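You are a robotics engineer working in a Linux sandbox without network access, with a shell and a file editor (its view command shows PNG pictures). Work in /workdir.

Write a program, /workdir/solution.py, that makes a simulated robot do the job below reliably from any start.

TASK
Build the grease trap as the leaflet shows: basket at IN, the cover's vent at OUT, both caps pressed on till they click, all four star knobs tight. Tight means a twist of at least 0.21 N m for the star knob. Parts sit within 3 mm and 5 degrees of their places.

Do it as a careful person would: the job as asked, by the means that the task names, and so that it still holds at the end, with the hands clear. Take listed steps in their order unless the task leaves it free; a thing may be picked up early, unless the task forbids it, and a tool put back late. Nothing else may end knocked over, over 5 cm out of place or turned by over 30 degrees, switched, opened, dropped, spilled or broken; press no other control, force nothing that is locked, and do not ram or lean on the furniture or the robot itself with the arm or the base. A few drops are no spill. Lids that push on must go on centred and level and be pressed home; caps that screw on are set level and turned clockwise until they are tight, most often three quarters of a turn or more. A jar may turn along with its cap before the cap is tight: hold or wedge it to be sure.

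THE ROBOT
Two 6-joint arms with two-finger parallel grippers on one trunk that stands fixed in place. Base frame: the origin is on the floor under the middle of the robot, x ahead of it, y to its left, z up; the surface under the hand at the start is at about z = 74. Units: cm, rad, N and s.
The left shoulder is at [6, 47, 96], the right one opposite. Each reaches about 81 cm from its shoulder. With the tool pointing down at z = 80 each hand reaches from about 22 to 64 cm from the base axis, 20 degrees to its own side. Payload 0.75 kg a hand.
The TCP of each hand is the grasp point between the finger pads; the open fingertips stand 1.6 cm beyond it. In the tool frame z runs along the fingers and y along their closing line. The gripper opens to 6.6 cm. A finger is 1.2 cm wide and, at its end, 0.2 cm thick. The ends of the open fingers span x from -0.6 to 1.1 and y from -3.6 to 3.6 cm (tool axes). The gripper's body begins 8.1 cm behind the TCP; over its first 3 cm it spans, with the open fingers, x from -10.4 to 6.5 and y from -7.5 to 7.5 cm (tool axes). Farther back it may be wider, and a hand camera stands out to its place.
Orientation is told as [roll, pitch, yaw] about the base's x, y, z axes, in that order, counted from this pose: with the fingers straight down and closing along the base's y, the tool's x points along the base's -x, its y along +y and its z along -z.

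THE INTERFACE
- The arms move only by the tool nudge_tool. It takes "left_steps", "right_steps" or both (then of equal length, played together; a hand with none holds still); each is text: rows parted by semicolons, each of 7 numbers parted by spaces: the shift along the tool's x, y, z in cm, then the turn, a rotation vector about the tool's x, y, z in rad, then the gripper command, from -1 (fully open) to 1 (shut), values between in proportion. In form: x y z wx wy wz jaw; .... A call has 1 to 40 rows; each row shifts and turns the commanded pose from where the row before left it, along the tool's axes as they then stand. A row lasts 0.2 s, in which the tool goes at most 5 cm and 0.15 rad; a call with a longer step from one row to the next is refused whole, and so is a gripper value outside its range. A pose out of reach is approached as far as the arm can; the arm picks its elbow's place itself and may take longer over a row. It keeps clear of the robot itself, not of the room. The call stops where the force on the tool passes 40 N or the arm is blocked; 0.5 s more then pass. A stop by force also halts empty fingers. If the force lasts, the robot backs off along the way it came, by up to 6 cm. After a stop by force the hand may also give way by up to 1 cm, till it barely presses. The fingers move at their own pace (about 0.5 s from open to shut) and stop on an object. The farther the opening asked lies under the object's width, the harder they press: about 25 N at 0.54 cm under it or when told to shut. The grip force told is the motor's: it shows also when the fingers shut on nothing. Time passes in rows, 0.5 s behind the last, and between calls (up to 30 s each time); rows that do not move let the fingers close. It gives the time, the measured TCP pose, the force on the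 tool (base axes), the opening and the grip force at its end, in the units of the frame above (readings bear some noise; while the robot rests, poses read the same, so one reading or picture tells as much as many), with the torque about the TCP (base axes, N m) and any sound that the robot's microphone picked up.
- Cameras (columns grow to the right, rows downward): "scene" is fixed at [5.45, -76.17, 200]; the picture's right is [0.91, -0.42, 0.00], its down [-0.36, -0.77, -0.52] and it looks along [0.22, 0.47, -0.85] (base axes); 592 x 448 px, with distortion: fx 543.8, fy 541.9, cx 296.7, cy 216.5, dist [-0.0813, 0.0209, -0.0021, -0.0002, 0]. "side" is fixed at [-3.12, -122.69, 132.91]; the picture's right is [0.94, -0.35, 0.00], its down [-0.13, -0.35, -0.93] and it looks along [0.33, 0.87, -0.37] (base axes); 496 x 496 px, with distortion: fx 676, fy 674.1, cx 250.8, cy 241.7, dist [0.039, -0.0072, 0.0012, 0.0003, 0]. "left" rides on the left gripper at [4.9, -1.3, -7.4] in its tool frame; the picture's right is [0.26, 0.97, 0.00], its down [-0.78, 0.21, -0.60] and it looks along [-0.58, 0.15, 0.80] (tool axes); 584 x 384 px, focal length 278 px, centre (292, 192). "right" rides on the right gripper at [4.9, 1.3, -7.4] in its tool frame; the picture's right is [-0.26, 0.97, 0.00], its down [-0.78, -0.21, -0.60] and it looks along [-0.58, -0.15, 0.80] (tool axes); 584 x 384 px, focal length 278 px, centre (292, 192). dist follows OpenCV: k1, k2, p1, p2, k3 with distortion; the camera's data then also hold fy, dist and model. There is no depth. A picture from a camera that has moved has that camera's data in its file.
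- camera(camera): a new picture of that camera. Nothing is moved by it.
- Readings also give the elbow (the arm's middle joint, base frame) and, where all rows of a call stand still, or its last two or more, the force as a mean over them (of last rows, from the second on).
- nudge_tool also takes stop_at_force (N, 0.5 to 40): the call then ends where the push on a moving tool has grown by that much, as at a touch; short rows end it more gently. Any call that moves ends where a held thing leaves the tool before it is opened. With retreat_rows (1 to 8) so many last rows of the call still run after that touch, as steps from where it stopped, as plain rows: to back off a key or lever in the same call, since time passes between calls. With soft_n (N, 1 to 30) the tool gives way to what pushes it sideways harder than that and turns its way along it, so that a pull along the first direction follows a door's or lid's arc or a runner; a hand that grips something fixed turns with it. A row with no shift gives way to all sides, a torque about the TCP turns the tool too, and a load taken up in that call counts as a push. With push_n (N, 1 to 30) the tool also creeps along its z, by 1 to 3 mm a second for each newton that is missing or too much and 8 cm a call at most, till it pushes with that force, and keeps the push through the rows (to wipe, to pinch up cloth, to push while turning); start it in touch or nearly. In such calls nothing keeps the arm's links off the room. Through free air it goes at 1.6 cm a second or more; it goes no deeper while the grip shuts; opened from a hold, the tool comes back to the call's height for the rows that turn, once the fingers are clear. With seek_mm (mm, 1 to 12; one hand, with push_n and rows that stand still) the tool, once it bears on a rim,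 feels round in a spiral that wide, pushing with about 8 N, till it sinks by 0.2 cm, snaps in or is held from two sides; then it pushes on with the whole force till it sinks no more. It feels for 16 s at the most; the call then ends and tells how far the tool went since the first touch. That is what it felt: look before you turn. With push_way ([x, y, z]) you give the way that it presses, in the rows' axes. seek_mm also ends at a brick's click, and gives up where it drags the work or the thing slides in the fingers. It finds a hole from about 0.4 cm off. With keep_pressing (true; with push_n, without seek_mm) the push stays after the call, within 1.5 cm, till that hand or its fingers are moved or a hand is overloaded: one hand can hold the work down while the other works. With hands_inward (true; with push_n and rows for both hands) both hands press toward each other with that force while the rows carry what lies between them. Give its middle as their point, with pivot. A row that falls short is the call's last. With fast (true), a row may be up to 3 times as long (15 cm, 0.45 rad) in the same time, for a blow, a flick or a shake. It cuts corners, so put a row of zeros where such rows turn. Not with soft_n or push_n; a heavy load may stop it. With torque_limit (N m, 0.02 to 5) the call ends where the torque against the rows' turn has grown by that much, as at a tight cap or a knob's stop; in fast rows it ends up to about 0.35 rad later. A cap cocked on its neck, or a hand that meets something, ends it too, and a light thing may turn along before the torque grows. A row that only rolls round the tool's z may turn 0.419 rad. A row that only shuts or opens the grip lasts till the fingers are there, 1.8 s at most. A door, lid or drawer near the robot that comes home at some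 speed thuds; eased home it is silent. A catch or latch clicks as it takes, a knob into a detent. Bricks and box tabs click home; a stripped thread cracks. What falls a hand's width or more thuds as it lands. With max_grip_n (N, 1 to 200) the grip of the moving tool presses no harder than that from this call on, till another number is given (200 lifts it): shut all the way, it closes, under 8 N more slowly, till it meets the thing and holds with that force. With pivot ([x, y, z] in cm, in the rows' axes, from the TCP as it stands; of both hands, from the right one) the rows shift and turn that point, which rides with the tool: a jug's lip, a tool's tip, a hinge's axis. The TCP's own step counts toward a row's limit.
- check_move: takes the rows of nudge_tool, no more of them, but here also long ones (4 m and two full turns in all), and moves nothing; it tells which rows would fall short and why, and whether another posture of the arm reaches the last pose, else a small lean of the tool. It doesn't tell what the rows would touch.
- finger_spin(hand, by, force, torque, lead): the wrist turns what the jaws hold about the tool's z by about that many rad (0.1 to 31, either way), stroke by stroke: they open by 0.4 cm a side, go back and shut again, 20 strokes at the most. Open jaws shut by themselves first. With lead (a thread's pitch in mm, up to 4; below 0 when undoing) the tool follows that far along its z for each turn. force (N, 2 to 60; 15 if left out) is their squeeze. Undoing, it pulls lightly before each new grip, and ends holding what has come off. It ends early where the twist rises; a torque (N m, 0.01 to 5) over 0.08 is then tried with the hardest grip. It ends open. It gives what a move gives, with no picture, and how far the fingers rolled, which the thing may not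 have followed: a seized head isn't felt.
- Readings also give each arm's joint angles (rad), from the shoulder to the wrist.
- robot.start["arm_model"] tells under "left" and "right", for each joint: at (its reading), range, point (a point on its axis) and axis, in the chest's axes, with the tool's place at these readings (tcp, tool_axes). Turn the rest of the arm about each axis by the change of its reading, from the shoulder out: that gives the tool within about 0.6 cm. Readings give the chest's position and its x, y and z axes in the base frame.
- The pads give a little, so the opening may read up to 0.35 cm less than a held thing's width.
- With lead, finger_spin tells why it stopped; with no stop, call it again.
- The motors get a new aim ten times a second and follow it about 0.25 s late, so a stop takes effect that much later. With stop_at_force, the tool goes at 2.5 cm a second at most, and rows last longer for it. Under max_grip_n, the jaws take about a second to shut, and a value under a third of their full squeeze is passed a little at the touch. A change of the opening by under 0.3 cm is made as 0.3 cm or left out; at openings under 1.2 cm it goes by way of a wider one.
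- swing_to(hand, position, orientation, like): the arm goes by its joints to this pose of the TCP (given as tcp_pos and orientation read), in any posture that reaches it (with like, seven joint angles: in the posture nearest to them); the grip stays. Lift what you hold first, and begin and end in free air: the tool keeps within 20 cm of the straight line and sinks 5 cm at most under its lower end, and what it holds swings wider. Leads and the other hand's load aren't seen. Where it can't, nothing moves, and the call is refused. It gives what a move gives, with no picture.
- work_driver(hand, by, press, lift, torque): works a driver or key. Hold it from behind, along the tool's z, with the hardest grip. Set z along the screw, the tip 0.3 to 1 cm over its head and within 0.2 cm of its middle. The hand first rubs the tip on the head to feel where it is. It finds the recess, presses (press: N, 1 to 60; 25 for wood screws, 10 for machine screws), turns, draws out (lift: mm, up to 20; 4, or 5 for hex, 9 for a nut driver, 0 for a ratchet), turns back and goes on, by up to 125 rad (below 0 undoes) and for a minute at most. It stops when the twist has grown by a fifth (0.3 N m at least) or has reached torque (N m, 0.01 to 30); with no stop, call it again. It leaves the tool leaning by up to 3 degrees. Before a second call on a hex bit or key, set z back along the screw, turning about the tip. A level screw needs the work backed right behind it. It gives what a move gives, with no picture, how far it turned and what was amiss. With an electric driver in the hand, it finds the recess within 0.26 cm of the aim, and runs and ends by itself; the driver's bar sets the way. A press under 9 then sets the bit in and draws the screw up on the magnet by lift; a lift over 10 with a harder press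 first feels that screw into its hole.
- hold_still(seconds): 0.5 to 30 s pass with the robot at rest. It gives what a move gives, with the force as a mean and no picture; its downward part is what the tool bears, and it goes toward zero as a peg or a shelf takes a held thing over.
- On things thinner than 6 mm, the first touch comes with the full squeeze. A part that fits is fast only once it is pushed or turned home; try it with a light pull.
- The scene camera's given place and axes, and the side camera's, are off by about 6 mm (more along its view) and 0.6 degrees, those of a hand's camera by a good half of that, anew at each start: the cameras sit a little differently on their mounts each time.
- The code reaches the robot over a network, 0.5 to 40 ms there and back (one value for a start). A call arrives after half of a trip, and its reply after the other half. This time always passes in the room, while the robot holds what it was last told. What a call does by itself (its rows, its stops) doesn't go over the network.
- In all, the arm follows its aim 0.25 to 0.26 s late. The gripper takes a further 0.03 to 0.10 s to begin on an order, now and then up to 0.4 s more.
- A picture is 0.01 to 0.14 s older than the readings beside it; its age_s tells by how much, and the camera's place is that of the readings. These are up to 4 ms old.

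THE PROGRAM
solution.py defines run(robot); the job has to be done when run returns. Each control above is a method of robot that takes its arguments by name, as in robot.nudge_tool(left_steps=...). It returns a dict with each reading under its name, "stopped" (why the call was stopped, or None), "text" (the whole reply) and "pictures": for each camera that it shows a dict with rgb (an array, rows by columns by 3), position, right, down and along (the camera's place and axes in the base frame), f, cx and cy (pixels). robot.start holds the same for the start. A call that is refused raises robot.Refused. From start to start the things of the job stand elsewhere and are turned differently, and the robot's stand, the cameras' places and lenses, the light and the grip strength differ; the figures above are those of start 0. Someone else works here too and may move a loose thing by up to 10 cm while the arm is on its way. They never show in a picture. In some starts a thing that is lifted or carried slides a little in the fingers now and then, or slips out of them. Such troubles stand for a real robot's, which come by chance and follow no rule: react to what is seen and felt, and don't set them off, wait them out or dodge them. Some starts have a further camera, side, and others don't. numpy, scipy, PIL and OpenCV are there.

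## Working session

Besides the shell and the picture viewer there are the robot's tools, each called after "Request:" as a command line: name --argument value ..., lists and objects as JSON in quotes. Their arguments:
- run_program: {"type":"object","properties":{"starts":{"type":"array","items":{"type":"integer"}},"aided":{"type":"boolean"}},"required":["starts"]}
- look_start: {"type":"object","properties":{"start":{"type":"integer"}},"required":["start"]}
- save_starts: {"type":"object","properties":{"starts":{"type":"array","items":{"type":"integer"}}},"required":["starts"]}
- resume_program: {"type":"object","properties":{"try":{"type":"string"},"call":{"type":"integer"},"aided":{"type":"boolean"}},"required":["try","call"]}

Start 0 reads:
clock: 0.0
left_tcp_pos: [33.44, 11.65, 104.6]
left_orientation: [0.017, 0.014, -0.004]
left_ft_force: [0.1, 1.2, -0.5]
left_torque: [0.0, 0.02, 0.02]
left_opening: 6.6
left_gripper_force: 0.0
left_joint angles: [0.911, 0.326, 0.0, 1.176, 0.002, 1.662, 0.908]
left_elbow: [15.4, 34.9, 122.48]
right_tcp_pos: [30.96, -17.09, 108.26]
right_orientation: [-0.018, 0.013, 0.003]
right_ft_force: [0.1, -1.0, 0.1]
right_torque: [0.03, -0.02, 0.01]
right_opening: 6.6
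right_gripper_force: 0.0
right_joint angles: [0.876, 0.122, 0.0, 1.342, -0.002, 1.7, 0.871]
right_elbow: [12.09, -39.61, 124.98]
chest position: [0.01, -0.01, 95.99]
chest axes: [[1.0, -0.0004, 0.0], [0.0004, 1.0, 0.0], [0.0, 0.0, 1.0]]
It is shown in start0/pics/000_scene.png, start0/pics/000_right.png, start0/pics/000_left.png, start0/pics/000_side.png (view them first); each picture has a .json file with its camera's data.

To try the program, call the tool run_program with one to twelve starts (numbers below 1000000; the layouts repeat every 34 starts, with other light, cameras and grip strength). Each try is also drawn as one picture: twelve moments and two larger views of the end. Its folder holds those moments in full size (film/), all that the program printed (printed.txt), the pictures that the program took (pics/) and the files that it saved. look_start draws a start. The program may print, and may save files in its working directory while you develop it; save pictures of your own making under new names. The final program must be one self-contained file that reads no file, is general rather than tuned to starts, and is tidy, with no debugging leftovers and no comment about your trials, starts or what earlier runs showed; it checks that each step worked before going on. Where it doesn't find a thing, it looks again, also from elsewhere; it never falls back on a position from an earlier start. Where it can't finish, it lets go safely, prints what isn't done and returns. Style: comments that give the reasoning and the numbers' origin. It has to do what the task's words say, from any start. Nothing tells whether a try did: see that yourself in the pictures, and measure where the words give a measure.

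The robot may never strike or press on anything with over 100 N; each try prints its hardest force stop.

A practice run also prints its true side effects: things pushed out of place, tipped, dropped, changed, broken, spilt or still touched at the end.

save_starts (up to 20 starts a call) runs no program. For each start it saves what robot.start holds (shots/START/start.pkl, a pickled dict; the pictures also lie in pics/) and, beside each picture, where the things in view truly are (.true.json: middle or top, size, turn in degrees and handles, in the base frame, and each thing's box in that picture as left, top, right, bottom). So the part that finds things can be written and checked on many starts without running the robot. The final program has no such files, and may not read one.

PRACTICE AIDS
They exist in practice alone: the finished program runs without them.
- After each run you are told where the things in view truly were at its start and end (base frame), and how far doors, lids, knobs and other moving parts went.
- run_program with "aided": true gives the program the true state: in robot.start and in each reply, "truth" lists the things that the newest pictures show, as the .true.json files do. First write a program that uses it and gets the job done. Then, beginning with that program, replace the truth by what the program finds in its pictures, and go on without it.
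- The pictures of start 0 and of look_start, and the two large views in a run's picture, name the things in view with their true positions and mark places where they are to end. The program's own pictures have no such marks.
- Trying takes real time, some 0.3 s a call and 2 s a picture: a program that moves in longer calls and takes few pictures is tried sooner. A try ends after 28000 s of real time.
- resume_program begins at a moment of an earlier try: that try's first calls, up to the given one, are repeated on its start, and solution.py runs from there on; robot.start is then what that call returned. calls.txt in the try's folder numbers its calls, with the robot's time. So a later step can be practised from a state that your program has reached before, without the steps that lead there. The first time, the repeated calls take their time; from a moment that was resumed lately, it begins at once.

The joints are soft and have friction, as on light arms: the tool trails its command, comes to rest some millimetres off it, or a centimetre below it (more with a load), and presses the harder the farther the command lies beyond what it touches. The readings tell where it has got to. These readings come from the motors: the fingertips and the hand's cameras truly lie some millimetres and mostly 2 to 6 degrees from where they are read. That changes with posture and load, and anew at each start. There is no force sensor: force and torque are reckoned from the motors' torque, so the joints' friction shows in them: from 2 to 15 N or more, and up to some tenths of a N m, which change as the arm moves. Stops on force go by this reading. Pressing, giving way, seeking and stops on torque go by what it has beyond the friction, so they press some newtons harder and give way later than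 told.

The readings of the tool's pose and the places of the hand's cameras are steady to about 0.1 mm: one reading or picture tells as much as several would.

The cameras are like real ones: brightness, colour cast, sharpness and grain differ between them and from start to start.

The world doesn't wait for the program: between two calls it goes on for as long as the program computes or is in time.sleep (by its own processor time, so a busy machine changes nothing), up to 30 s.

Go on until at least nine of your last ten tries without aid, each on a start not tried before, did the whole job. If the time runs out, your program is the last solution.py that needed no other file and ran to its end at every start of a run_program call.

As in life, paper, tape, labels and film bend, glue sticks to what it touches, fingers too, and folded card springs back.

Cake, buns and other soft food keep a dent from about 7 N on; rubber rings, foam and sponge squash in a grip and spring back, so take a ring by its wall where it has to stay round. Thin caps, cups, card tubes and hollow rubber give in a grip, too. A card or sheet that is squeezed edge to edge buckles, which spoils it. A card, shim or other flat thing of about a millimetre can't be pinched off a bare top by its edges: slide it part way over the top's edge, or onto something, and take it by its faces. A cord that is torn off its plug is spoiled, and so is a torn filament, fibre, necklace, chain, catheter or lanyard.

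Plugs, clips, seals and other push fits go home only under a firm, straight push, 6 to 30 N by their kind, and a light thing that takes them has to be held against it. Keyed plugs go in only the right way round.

```bash
cd /workdir; ls -laR . | head -50; cat start0/pics/*.json; nproc; free -g; python3 -V; pip list 2>/dev/null
```

```text
.:
total 16
drwxr-xr-x  4 agent agent 4096 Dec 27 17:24 .
drwxr-xr-x 22 root  root  4096 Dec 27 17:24 ..
drwxr-xr-x  2 agent agent 4096 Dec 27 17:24 pics
drwxr-xr-x  3 agent agent 4096 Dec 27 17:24 start0

./pics:
total 8
drwxr-xr-x 2 agent agent 4096 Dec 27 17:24 .
drwxr-xr-x 4 agent agent 4096 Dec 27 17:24 ..

./start0:
total 12
drwxr-xr-x 3 agent agent 4096 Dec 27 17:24 .
drwxr-xr-x 4 agent agent 4096 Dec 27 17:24 ..
drwxr-xr-x 2 agent agent 4096 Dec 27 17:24 pics

./start0/pics:
total 1376
drwxr-xr-x 2 agent agent   4096 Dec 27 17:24 .
drwxr-xr-x 3 agent agent   4096 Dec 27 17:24 ..
-rw-r--r-- 1 agent agent    193 Jan  1  1970 000_left.json
-rw-r--r-- 1 agent agent 296202 Jan  1  1970 000_left.png
-rw-r--r-- 1 agent agent    197 Jan  1  1970 000_right.json
-rw-r--r-- 1 agent agent 308583 Jan  1  1970 000_right.png
-rw-r--r-- 1 agent agent    273 Jan  1  1970 000_scene.json
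-rw-r--r-- 1 agent agent 408626 Jan  1  1970 000_scene.png
-rw-r--r-- 1 agent agent    275 Jan  1  1970 000_side.json
-rw-r--r-- 1 agent agent 361119 Jan  1  1970 000_side.png
{"position": [28.67, 10.19, 112.02], "right": [-0.2514, 0.9677, 0.0203], "down": [0.7844, 0.1914, 0.59], "along": [0.567, 0.1643, -0.8072], "f": 278.3, "cx": 292.0, "cy": 192.0, "age_s": 0.018}{"position": [26.09, -15.67, 115.86], "right": [0.2542, 0.9669, -0.02], "down": [0.7832, -0.1937, 0.5909], "along": [0.5675, -0.1659, -0.8065], "f": 278.3, "cx": 292.0, "cy": 192.0, "age_s": 0.021}{"position": [5.45, -76.17, 200.0], "right": [0.9077, -0.4196, 0.0], "down": [-0.358, -0.7743, -0.5218], "along": [0.219, 0.4736, -0.8531], "f": 543.8, "cx": 296.7, "cy": 216.5, "fy": 541.9, "dist": [-0.0813, 0.0209, -0.0021, -0.0002, 0], "model": "radial", "age_s": 0.104}{"position": [-3.12, -122.69, 132.91], "right": [0.9363, -0.3513, 0.0], "down": [-0.1299, -0.3462, -0.9291], "along": [0.3264, 0.8699, -0.3698], "f": 676.0, "cx": 250.8, "cy": 241.7, "fy": 674.1, "dist": [0.039, -0.0072, 0.0012, 0.0003, 0], "model": "radial", "age_s": 0.104}2
               total        used        free      shared  buff/cache   available
Mem:               3           0           3           0           0           3
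Swap:              0           0           0
Python 3.13.15
```

View /workdir/start0/pics/000_scene.png

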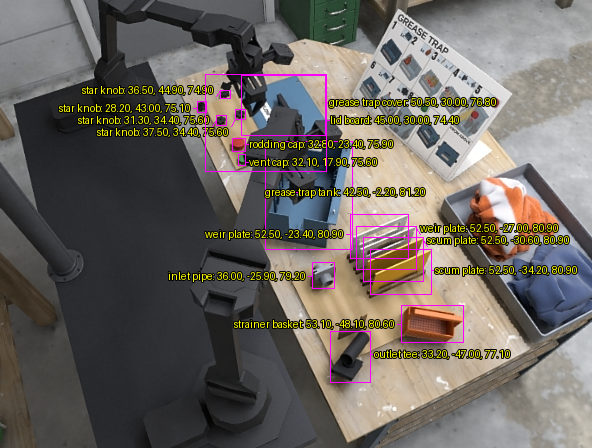

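View /workdir/start0/pics/000_right.png

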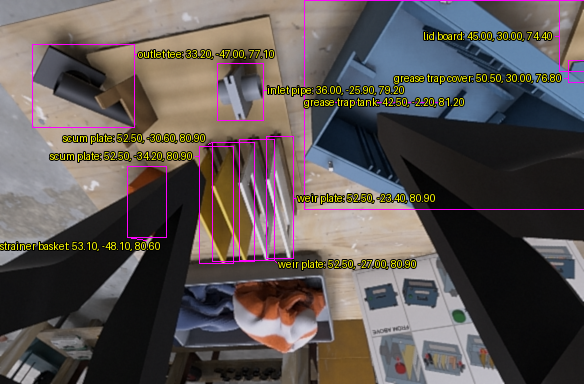

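View /workdir/start0/pics/000_left.png

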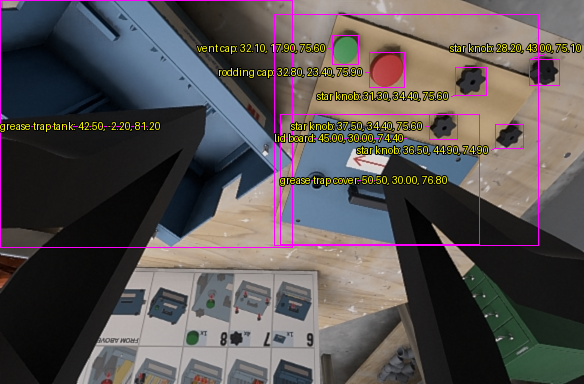

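View /workdir/start0/pics/000_side.png

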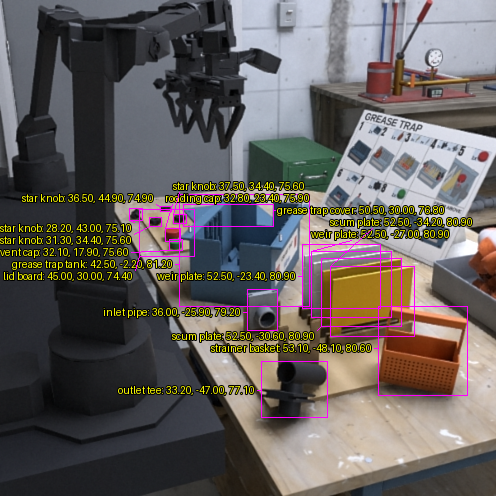

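Request:
save_starts --starts '[0,1,2,3,4,5,6,7,8,9,10,11,12,13,14,15,16,17,18,19]'

```text
shots/0: start.pkl, pics/000_scene.true.json, pics/000_right.true.json, pics/000_left.true.json, pics/000_side.true.json
shots/1: start.pkl, pics/000_scene.true.json, pics/000_right.true.json, pics/000_left.true.json, pics/000_side.true.json
shots/2: start.pkl, pics/000_scene.true.json, pics/000_right.true.json, pics/000_left.true.json, pics/000_side.true.json
shots/3: start.pkl, pics/000_scene.true.json, pics/000_right.true.json, pics/000_left.true.json, pics/000_side.true.json
shots/4: start.pkl, pics/000_scene.true.json, pics/000_right.true.json, pics/000_left.true.json, pics/000_side.true.json
shots/5: start.pkl, pics/000_scene.true.json, pics/000_right.true.json, pics/000_left.true.json, pics/000_side.true.json
shots/6: start.pkl, pics/000_scene.true.json, pics/000_right.true.json, pics/000_left.true.json, pics/000_side.true.json
shots/7: start.pkl, pics/000_scene.true.json, pics/000_right.true.json, pics/000_left.true.json, pics/000_side.true.json
shots/8: start.pkl, pics/000_scene.true.json, pics/000_right.true.json, pics/000_left.true.json, pics/000_side.true.json
shots/9: start.pkl, pics/000_scene.true.json, pics/000_right.true.json, pics/000_left.true.json, pics/000_side.true.json
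shots/10: start.pkl, pics/000_scene.true.json, pics/000_right.true.json, pics/000_left.true.json, pics/000_side.true.json
shots/11: start.pkl, pics/000_scene.true.json, pics/000_right.true.json, pics/000_left.true.json, pics/000_side.true.json
shots/12: start.pkl, pics/000_scene.true.json, pics/000_right.true.json, pics/000_left.true.json, pics/000_side.true.json
shots/13: start.pkl, pics/000_scene.true.json, pics/000_right.true.json, pics/000_left.true.json, pics/000_side.true.json
shots/14: start.pkl, pics/000_scene.true.json, pics/000_right.true.json, pics/000_left.true.json, pics/000_side.true.json
shots/15: start.pkl, pics/000_scene.true.json, pics/000_right.true.json, pics/000_left.true.json, pics/000_side.true.json
shots/16: start.pkl, pics/000_scene.true.json, pics/000_right.true.json, pics/000_left.true.json, pics/000_side.true.json
shots/17: start.pkl, pics/000_scene.true.json, pics/000_right.true.json, pics/000_left.true.json, pics/000_side.true.json
shots/18: start.pkl, pics/000_scene.true.json, pics/000_right.true.json, pics/000_left.true.json, pics/000_side.true.json
shots/19: start.pkl, pics/000_scene.true.json, pics/000_right.true.json, pics/000_left.true.json, pics/000_side.true.json
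```

Request:
save_starts --starts '[20,21,22,23,24,25,26,27,28,29,30,31,32,33,34,35]'

```text
shots/20: start.pkl, pics/000_scene.true.json, pics/000_right.true.json, pics/000_left.true.json, pics/000_side.true.json
shots/21: start.pkl, pics/000_scene.true.json, pics/000_right.true.json, pics/000_left.true.json, pics/000_side.true.json
shots/22: start.pkl, pics/000_scene.true.json, pics/000_right.true.json, pics/000_left.true.json, pics/000_side.true.json
shots/23: start.pkl, pics/000_scene.true.json, pics/000_right.true.json, pics/000_left.true.json, pics/000_side.true.json
shots/24: start.pkl, pics/000_scene.true.json, pics/000_right.true.json, pics/000_left.true.json, pics/000_side.true.json
shots/25: start.pkl, pics/000_scene.true.json, pics/000_right.true.json, pics/000_left.true.json, pics/000_side.true.json
shots/26: start.pkl, pics/000_scene.true.json, pics/000_right.true.json, pics/000_left.true.json, pics/000_side.true.json
shots/27: start.pkl, pics/000_scene.true.json, pics/000_right.true.json, pics/000_left.true.json, pics/000_side.true.json
shots/28: start.pkl, pics/000_scene.true.json, pics/000_right.true.json, pics/000_left.true.json, pics/000_side.true.json
shots/29: start.pkl, pics/000_scene.true.json, pics/000_right.true.json, pics/000_left.true.json, pics/000_side.true.json
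shots/30: start.pkl, pics/000_scene.true.json, pics/000_right.true.json, pics/000_left.true.json, pics/000_side.true.json
shots/31: start.pkl, pics/000_scene.true.json, pics/000_right.true.json, pics/000_left.true.json, pics/000_side.true.json
shots/32: start.pkl, pics/000_scene.true.json, pics/000_right.true.json, pics/000_left.true.json, pics/000_side.true.json
shots/33: start.pkl, pics/000_scene.true.json, pics/000_right.true.json, pics/000_left.true.json, pics/000_side.true.json
shots/34: start.pkl, pics/000_scene.true.json, pics/000_right.true.json, pics/000_left.true.json, pics/000_side.true.json
shots/35: start.pkl, pics/000_scene.true.json, pics/000_right.true.json, pics/000_left.true.json, pics/000_side.true.json
```

```bash
cd /workdir; ls -R shots/0; cat shots/0/pics/000_scene.true.json; python3 -c "
import pickle
s=pickle.load(open('shots/0/start.pkl','rb'))
for k,v in s.items():
    if k!='pictures': print(k, ':', v)
print({k:list(v) for k,v in s['pictures'].items()})
"; python3 -c "
import numpy, scipy, cv2, PIL; print(numpy.__version__, scipy.__version__, cv2.__version__, PIL.__version__)
import matplotlib"
```

```text
shots/0:
pics
start.pkl

shots/0/pics:
000_left.json
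000_left.png
000_left.true.json
000_right.json
000_right.png
000_right.true.json
000_scene.json
000_scene.png
000_scene.true.json
000_side.json
000_side.png
000_side.true.json
{"time_s": 0.0, "things": [{"name": "grease trap tank", "centre": [42.5, -2.2, 81.2], "size": [26.0, 19.8, 14.4], "yaw": -126.0, "tilt": 0, "foot_top_z": [74.0, 88.4], "box": [265, 141, 352, 249]}, {"name": "strainer basket", "centre": [53.1, -48.1, 80.6], "size": [5.8, 11.0, 11.8], "yaw": -124.0, "tilt": 8, "foot_top_z": [74.0, 87.2], "box": [401, 305, 463, 342]}, {"name": "weir plate", "centre": [52.5, -23.4, 80.9], "size": [0.4, 15.1, 12.2], "yaw": -90.0, "tilt": 0, "foot_top_z": [74.8, 87.0], "box": [350, 214, 408, 258]}, {"name": "scum plate", "centre": [52.5, -30.6, 80.9], "size": [0.4, 15.1, 12.2], "yaw": -90.0, "tilt": 0, "foot_top_z": [74.8, 87.0], "box": [363, 237, 423, 281]}, {"name": "weir plate", "centre": [52.5, -27.0, 80.9], "size": [0.4, 15.1, 12.2], "yaw": -90.0, "tilt": 0, "foot_top_z": [74.8, 87.0], "box": [356, 226, 416, 269]}, {"name": "scum plate", "centre": [52.5, -34.2, 80.9], "size": [0.4, 15.1, 12.2], "yaw": -90.0, "tilt": 0, "foot_top_z": [74.8, 87.0], "box": [370, 249, 431, 294]}, {"name": "inlet pipe", "centre": [36.0, -25.9, 79.2], "size": [5.2, 5.2, 6.4], "yaw": -90.0, "tilt": 0, "foot_top_z": [76.0, 82.4], "box": [312, 262, 334, 288]}, {"name": "outlet tee", "centre": [33.2, -47.0, 77.1], "size": [7.5, 5.2, 11.2], "yaw": -124.0, "tilt": 61, "foot_top_z": [70.7, 83.6], "box": [330, 331, 370, 382]}, {"name": "grease trap cover", "centre": [50.5, 30.0, 76.8], "size": [26.0, 19.8, 4.1], "yaw": -90.0, "tilt": 0, "foot_top_z": [74.8, 78.9], "box": [241, 75, 325, 135]}, {"name": "rodding cap", "centre": [32.8, 23.4, 75.9], "size": [3.7, 3.7, 2.3], "yaw": -33.0, "tilt": 0, "foot_top_z":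 [74.8, 77.1], "box": [232, 138, 245, 151]}, {"name": "star knob", "centre": [36.5, 44.9, 74.9], "size": [3.0, 2.8, 1.6], "yaw": 75.0, "tilt": 12, "foot_top_z": [73.8, 76.1], "box": [220, 90, 230, 98]}, {"name": "star knob", "centre": [28.2, 43.0, 75.1], "size": [3.0, 2.8, 1.6], "yaw": 156.0, "tilt": 41, "foot_top_z": [73.3, 77.0], "box": [197, 101, 206, 112]}, {"name": "star knob", "centre": [37.5, 34.4, 75.6], "size": [3.0, 2.8, 1.6], "yaw": 180.0, "tilt": 0, "foot_top_z": [74.8, 76.4], "box": [235, 109, 245, 119]}, {"name": "star knob", "centre": [31.3, 34.4, 75.6], "size": [3.0, 2.8, 1.6], "yaw": 180.0, "tilt": 0, "foot_top_z": [74.8, 76.4], "box": [216, 115, 226, 125]}, {"name": "vent cap", "centre": [32.1, 17.9, 75.6], "size": [2.9, 2.9, 1.6], "yaw": 170.0, "tilt": 0, "foot_top_z": [74.8, 76.4], "box": [238, 154, 245, 165]}, {"name": "lid board", "centre": [45.0, 30.0, 74.4], "size": [28.0, 32.0, 0.8], "yaw": -90.0, "tilt": 0, "foot_top_z": [74.0, 74.8], "box": [205, 74, 326, 171]}]}stopped : None
text : clock: 0.0
left_tcp_pos: [33.44, 11.65, 104.6]
left_orientation: [0.017, 0.014, -0.004]
left_ft_force: [0.1, 1.2, -0.5]
left_torque: [0.0, 0.02, 0.02]
left_opening: 6.6
left_gripper_force: 0.0
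left_joint angles: [0.911, 0.326, 0.0, 1.176, 0.002, 1.662, 0.908]
left_elbow: [15.4, 34.9, 122.48]
right_tcp_pos: [30.96, -17.09, 108.26]
right_orientation: [-0.018, 0.013, 0.003]
right_ft_force: [0.1, -1.0, 0.1]
right_torque: [0.03, -0.02, 0.01]
right_opening: 6.6
right_gripper_force: 0.0
right_joint angles: [0.876, 0.122, 0.0, 1.342, -0.002, 1.7, 0.871]
right_elbow: [12.09, -39.61, 124.98]
chest position: [0.01, -0.01, 95.99]
chest axes: [[1.0, -0.0004, 0.0], [0.0004, 1.0, 0.0], [0.0, 0.0, 1.0]]
clock : 0.0
left_tcp_pos : [33.44, 11.65, 104.6]
left_orientation : [0.017, 0.014, -0.004]
left_ft_force : [0.1, 1.2, -0.5]
left_torque : [0.0, 0.02, 0.02]
left_opening : 6.6
left_gripper_force : 0.0
left_joint angles : [0.911, 0.326, 0.0, 1.176, 0.002, 1.662, 0.908]
left_elbow : [15.4, 34.9, 122.48]
right_tcp_pos : [30.96, -17.09, 108.26]
right_orientation : [-0.018, 0.013, 0.003]
right_ft_force : [0.1, -1.0, 0.1]
right_torque : [0.03, -0.02, 0.01]
right_opening : 6.6
right_gripper_force : 0.0
right_joint angles : [0.876, 0.122, 0.0, 1.342, -0.002, 1.7, 0.871]
right_elbow : [12.09, -39.61, 124.98]
chest position : [0.01, -0.01, 95.99]
chest axes : [[1.0, -0.0004, 0.0], [0.0004, 1.0, 0.0], [0.0, 0.0, 1.0]]
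arm_model : {'left': {'at': [0.91054, 0.32603, 0.0, 1.17653, 0.00087, 1.66173, 0.90687], 'range': [[-3.05433, 3.05433], [-1.81514, 1.22173], [0.0, 0.0], [0.03491, 3.10669], [-3.05433, 3.05433], [-1.8326, 2.19911], [-3.05433, 3.05433]], 'point': [[6.0, 47.0, -4.81], [6.0, 47.0, 0.0], [6.0, 47.0, 0.0], [15.35, 34.96, 26.51], [27.59, 19.19, 27.88], [33.71, 11.31, 28.56], [33.56, 11.5, 18.09]], 'axis': [[0.0, 0.0, -1.0], [0.7898, 0.6133, 0.0], [0.0, 0.0, 0.0], [0.7898, 0.6133, 0.0], [-0.6119, 0.788, -0.0682], [0.7899, 0.6133, -0.0009], [0.0146, -0.0173, 0.9997]], 'slides': [False, False, False, False, False, False, False], 'tcp': [33.43, 11.66, 8.59], 'tool_axes': [[-0.9999, 0.0028, 0.0138], [0.0031, 0.9998, 0.0173], [-0.0138, 0.0173, -0.9998]]}, 'right': {'at': [0.87616, 0.12252, 0.0, 1.34216, -0.00087, 1.69925, 0.87144], 'range': [[-3.05433, 3.05433], [-1.81514, 1.22173], [0.0, 0.0], [0.03491, 3.10669], [-3.05433, 3.05433], [-1.8326, 2.19911], [-3.05433, 3.05433]], 'point': [[6.0, -47.0, -4.8], [6.0, -47.0, 0.0], [6.0, -47.0, 0.0], [12.13, -39.64, 29.05], [24.86, -24.37, 31.17], [31.23, -16.73, 32.23], [31.08, -16.91, 21.76]], 'axis': [[0.0, 0.0, 1.0], [-0.7682, 0.6402, 0.0], [0.0, 0.0, 0.0], [-0.7682, 0.6402, 0.0], [0.6366, 0.7639, 0.106], [-0.7682, 0.6402, -0.0009], [-0.0136, -0.0178, -0.9998]], 'slides': [False, False, False, False, False, False, False], 'tcp': [30.96, -17.08, 12.26], 'tool_axes': [[-0.9999, -0.0035, 0.0129], [-0.0038, 0.9998, -0.0177], [-0.0128, -0.0177, -0.9998]]}}
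{'scene': ['position', 'right', 'down', 'along', 'f', 'cx', 'cy', 'fy', 'dist', 'model', 'age_s', 'rgb'], 'right': ['position', 'right', 'down', 'along', 'f', 'cx', 'cy', 'age_s', 'rgb'], 'left': ['position', 'right', 'down', 'along', 'f', 'cx', 'cy', 'age_s', 'rgb'], 'side': ['position', 'right', 'down', 'along', 'f', 'cx', 'cy', 'fy', 'dist', 'model', 'age_s', 'rgb']}
2.3.5 1.16.1 4.12.0 12.3.0Traceback (most recent call last):
  File "<string>", line 3, in <module>
    import matplotlib
ModuleNotFoundError: No module named 'matplotlib'
```

```bash
cd /workdir; mkdir -p tmp; cat > tmp/mont.py <<'E'
import pickle, numpy as np, cv2, sys, json
for blk in range(4):
    ims=[]
    for s in range(blk*9, blk*9+9):
        st=pickle.load(open(f'shots/{s}/start.pkl','rb'))
        im=st['pictures']['scene']['rgb'][:,:,::-1].copy()
        im2=np.zeros((480,640,3),np.uint8); h,w=im.shape[:2]
        im=im[:480,:640]; h,w=im.shape[:2]
        im2[:h,:w]=im
        cv2.putText(im2,str(s),(5,25),0,0.9,(0,255,255),2)
        ims.append(im2)
        print(s, {k:v['rgb'].shape for k,v in st['pictures'].items()}, st['pictures']['scene']['position'], st['pictures']['scene']['f'], st['pictures']['left']['f'], st['chest position'])
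    cv2.imwrite(f'tmp/m{blk}.png', np.vstack([np.hstack(ims[i*3:i*3+3]) for i in range(3)]))
E
python3 tmp/mont.py
```

```text
0 {'scene': (448, 592, 3), 'right': (384, 584, 3), 'left': (384, 584, 3), 'side': (496, 496, 3)} [  5.45 -76.17 200.  ] 543.8 278.3 [0.01, -0.01, 95.99]
1 {'scene': (448, 592, 3), 'right': (384, 584, 3), 'left': (384, 584, 3), 'side': (496, 496, 3)} [ 27.46  89.05 198.79] 463.5 278.3 [-0.01, 0.0, 96.0]
2 {'scene': (448, 592, 3), 'right': (384, 584, 3), 'left': (384, 584, 3), 'side': (496, 496, 3)} [ 16.7  -76.41 177.59] 533.0 278.3 [-0.0, 0.0, 96.01]
3 {'scene': (448, 592, 3), 'right': (384, 584, 3), 'left': (384, 584, 3), 'side': (496, 496, 3)} [ 90.86  67.99 159.82] 446.7 278.3 [-0.01, 0.0, 96.03]
4 {'scene': (448, 592, 3), 'right': (384, 584, 3), 'left': (384, 584, 3), 'side': (496, 496, 3)} [   8.96 -101.49  188.21] 560.5 278.3 [0.0, -0.0, 96.01]
5 {'scene': (448, 592, 3), 'right': (384, 584, 3), 'left': (384, 584, 3), 'side': (496, 496, 3)} [114.89   9.1  175.06] 492.2 278.3 [0.0, 0.0, 95.98]
6 {'scene': (448, 592, 3), 'right': (384, 584, 3), 'left': (384, 584, 3), 'side': (496, 496, 3)} [ 14.03 -72.28 178.39] 492.6 278.3 [-0.01, 0.0, 95.99]
7 {'scene': (448, 592, 3), 'right': (384, 584, 3), 'left': (384, 584, 3), 'side': (496, 496, 3)} [ 27.73  52.62 177.99] 356.2 278.3 [0.0, -0.01, 96.01]
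8 {'scene': (448, 592, 3), 'right': (384, 584, 3), 'left': (384, 584, 3), 'side': (496, 496, 3)} [-21.97 -91.17 191.58] 573.6 278.3 [-0.01, -0.01, 95.99]
9 {'scene': (448, 592, 3), 'right': (384, 584, 3), 'left': (384, 584, 3), 'side': (496, 496, 3)} [-44.17 107.69 203.01] 573.6 278.3 [0.0, -0.0, 96.0]
10 {'scene': (448, 592, 3), 'right': (384, 584, 3), 'left': (384, 584, 3), 'side': (496, 496, 3)} [-28.63 -81.74 192.5 ] 573.6 278.3 [0.0, -0.0, 96.0]
11 {'scene': (448, 592, 3), 'right': (384, 584, 3), 'left': (384, 584, 3), 'side': (496, 496, 3)} [  24.2  -102.84  150.79] 415.8 278.3 [-0.01, 0.02, 95.99]
12 {'scene': (448, 592, 3), 'right': (384, 584, 3), 'left': (384, 584, 3), 'side': (496, 496, 3)} [ 28.79  56.13 173.59] 389.7 278.3 [-0.01, 0.01, 96.01]
13 {'scene': (448, 592, 3), 'right': (384, 584, 3), 'left': (384, 584, 3), 'side': (496, 496, 3)} [ 16.53 142.05 183.28] 573.6 278.3 [-0.01, 0.02, 96.02]
14 {'scene': (448, 592, 3), 'right': (384, 584, 3), 'left': (384, 584, 3), 'side': (496, 496, 3)} [ 10.48 -75.6  176.25] 529.9 278.3 [-0.01, 0.01, 95.99]
15 {'scene': (448, 592, 3), 'right': (384, 584, 3), 'left': (384, 584, 3), 'side': (496, 496, 3)} [   8.6  -110.51  176.26] 573.6 278.3 [-0.01, -0.0, 95.98]
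16 {'scene': (448, 592, 3), 'right': (384, 584, 3), 'left': (384, 584, 3), 'side': (496, 496, 3)} [-35.36 103.   221.13] 573.6 278.3 [0.0, 0.01, 96.01]
17 {'scene': (448, 592, 3), 'right': (384, 584, 3), 'left': (384, 584, 3), 'side': (496, 496, 3)} [  9.92 109.42 225.99] 573.6 278.3 [-0.01, 0.03, 96.01]
18 {'scene': (448, 592, 3), 'right': (384, 584, 3), 'left': (384, 584, 3), 'side': (496, 496, 3)} [ -7.58 -78.57 187.95] 573.6 278.3 [-0.02, -0.0, 95.99]
19 {'scene': (448, 592, 3), 'right': (384, 584, 3), 'left': (384, 584, 3), 'side': (496, 496, 3)} [ 27.87  55.36 178.46] 385.4 278.3 [-0.01, 0.01, 96.01]
20 {'scene': (448, 592, 3), 'right': (384, 584, 3), 'left': (384, 584, 3), 'side': (496, 496, 3)} [-20.04 -78.39 186.  ] 573.6 278.3 [-0.0, 0.0, 95.99]
21 {'scene': (448, 592, 3), 'right': (384, 584, 3), 'left': (384, 584, 3), 'side': (496, 496, 3)} [ 34.18 -95.57 161.47] 573.6 278.3 [-0.02, -0.0, 95.99]
22 {'scene': (448, 592, 3), 'right': (384, 584, 3), 'left': (384, 584, 3), 'side': (496, 496, 3)} [   2.05 -121.09  161.02] 573.6 278.3 [-0.0, -0.01, 96.01]
23 {'scene': (448, 592, 3), 'right': (384, 584, 3), 'left': (384, 584, 3), 'side': (496, 496, 3)} [ 27.55 -99.77 148.93] 428.2 278.3 [-0.01, 0.02, 96.0]
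24 {'scene': (448, 592, 3), 'right': (384, 584, 3), 'left': (384, 584, 3), 'side': (496, 496, 3)} [  16.88 -112.42  174.45] 573.6 278.3 [-0.01, -0.0, 95.99]
25 {'scene': (448, 592, 3), 'right': (384, 584, 3), 'left': (384, 584, 3), 'side': (496, 496, 3)} [ 43.38 -77.28 149.57] 456.2 278.3 [0.01, 0.01, 96.0]
26 {'scene': (448, 592, 3), 'right': (384, 584, 3), 'left': (384, 584, 3), 'side': (496, 496, 3)} [ -6.4  107.96 227.48] 573.6 278.3 [-0.01, -0.01, 96.0]
27 {'scene': (448, 592, 3), 'right': (384, 584, 3), 'left': (384, 584, 3), 'side': (496, 496, 3)} [ 11.82  83.09 196.71] 503.3 278.3 [0.0, 0.0, 96.0]
28 {'scene': (448, 592, 3), 'right': (384, 584, 3), 'left': (384, 584, 3), 'side': (496, 496, 3)} [ 31.6   61.38 167.62] 383.7 278.3 [0.0, 0.0, 96.0]
29 {'scene': (448, 592, 3), 'right': (384, 584, 3), 'left': (384, 584, 3), 'side': (496, 496, 3)} [ 25.99  71.46 164.48] 384.3 278.3 [0.02, -0.01, 96.0]
30 {'scene': (448, 592, 3), 'right': (384, 584, 3), 'left': (384, 584, 3), 'side': (496, 496, 3)} [ 25.18  56.54 171.34] 372.0 278.3 [-0.02, 0.01, 96.01]
31 {'scene': (448, 592, 3), 'right': (384, 584, 3), 'left': (384, 584, 3), 'side': (496, 496, 3)} [ 14.69  42.31 181.64] 444.7 278.3 [0.01, -0.0, 96.0]
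32 {'scene': (448, 592, 3), 'right': (384, 584, 3), 'left': (384, 584, 3), 'side': (496, 496, 3)} [ 30.65  61.05 166.7 ] 375.1 278.3 [-0.01, -0.03, 96.01]
33 {'scene': (448, 592, 3), 'right': (384, 584, 3), 'left': (384, 584, 3), 'side': (496, 496, 3)} [  8.87 143.72 185.62] 573.6 278.3 [0.0, 0.01, 95.98]
34 {'scene': (448, 592, 3), 'right': (384, 584, 3), 'left': (384, 584, 3), 'side': (496, 496, 3)} [ 49.41 -83.56 152.26] 449.0 278.3 [-0.0, -0.01, 96.01]
35 {'scene': (448, 592, 3), 'right': (384, 584, 3), 'left': (384, 584, 3), 'side': (496, 496, 3)} [ 20.12 -71.49 180.74] 502.4 278.3 [0.02, -0.0, 96.01]
```

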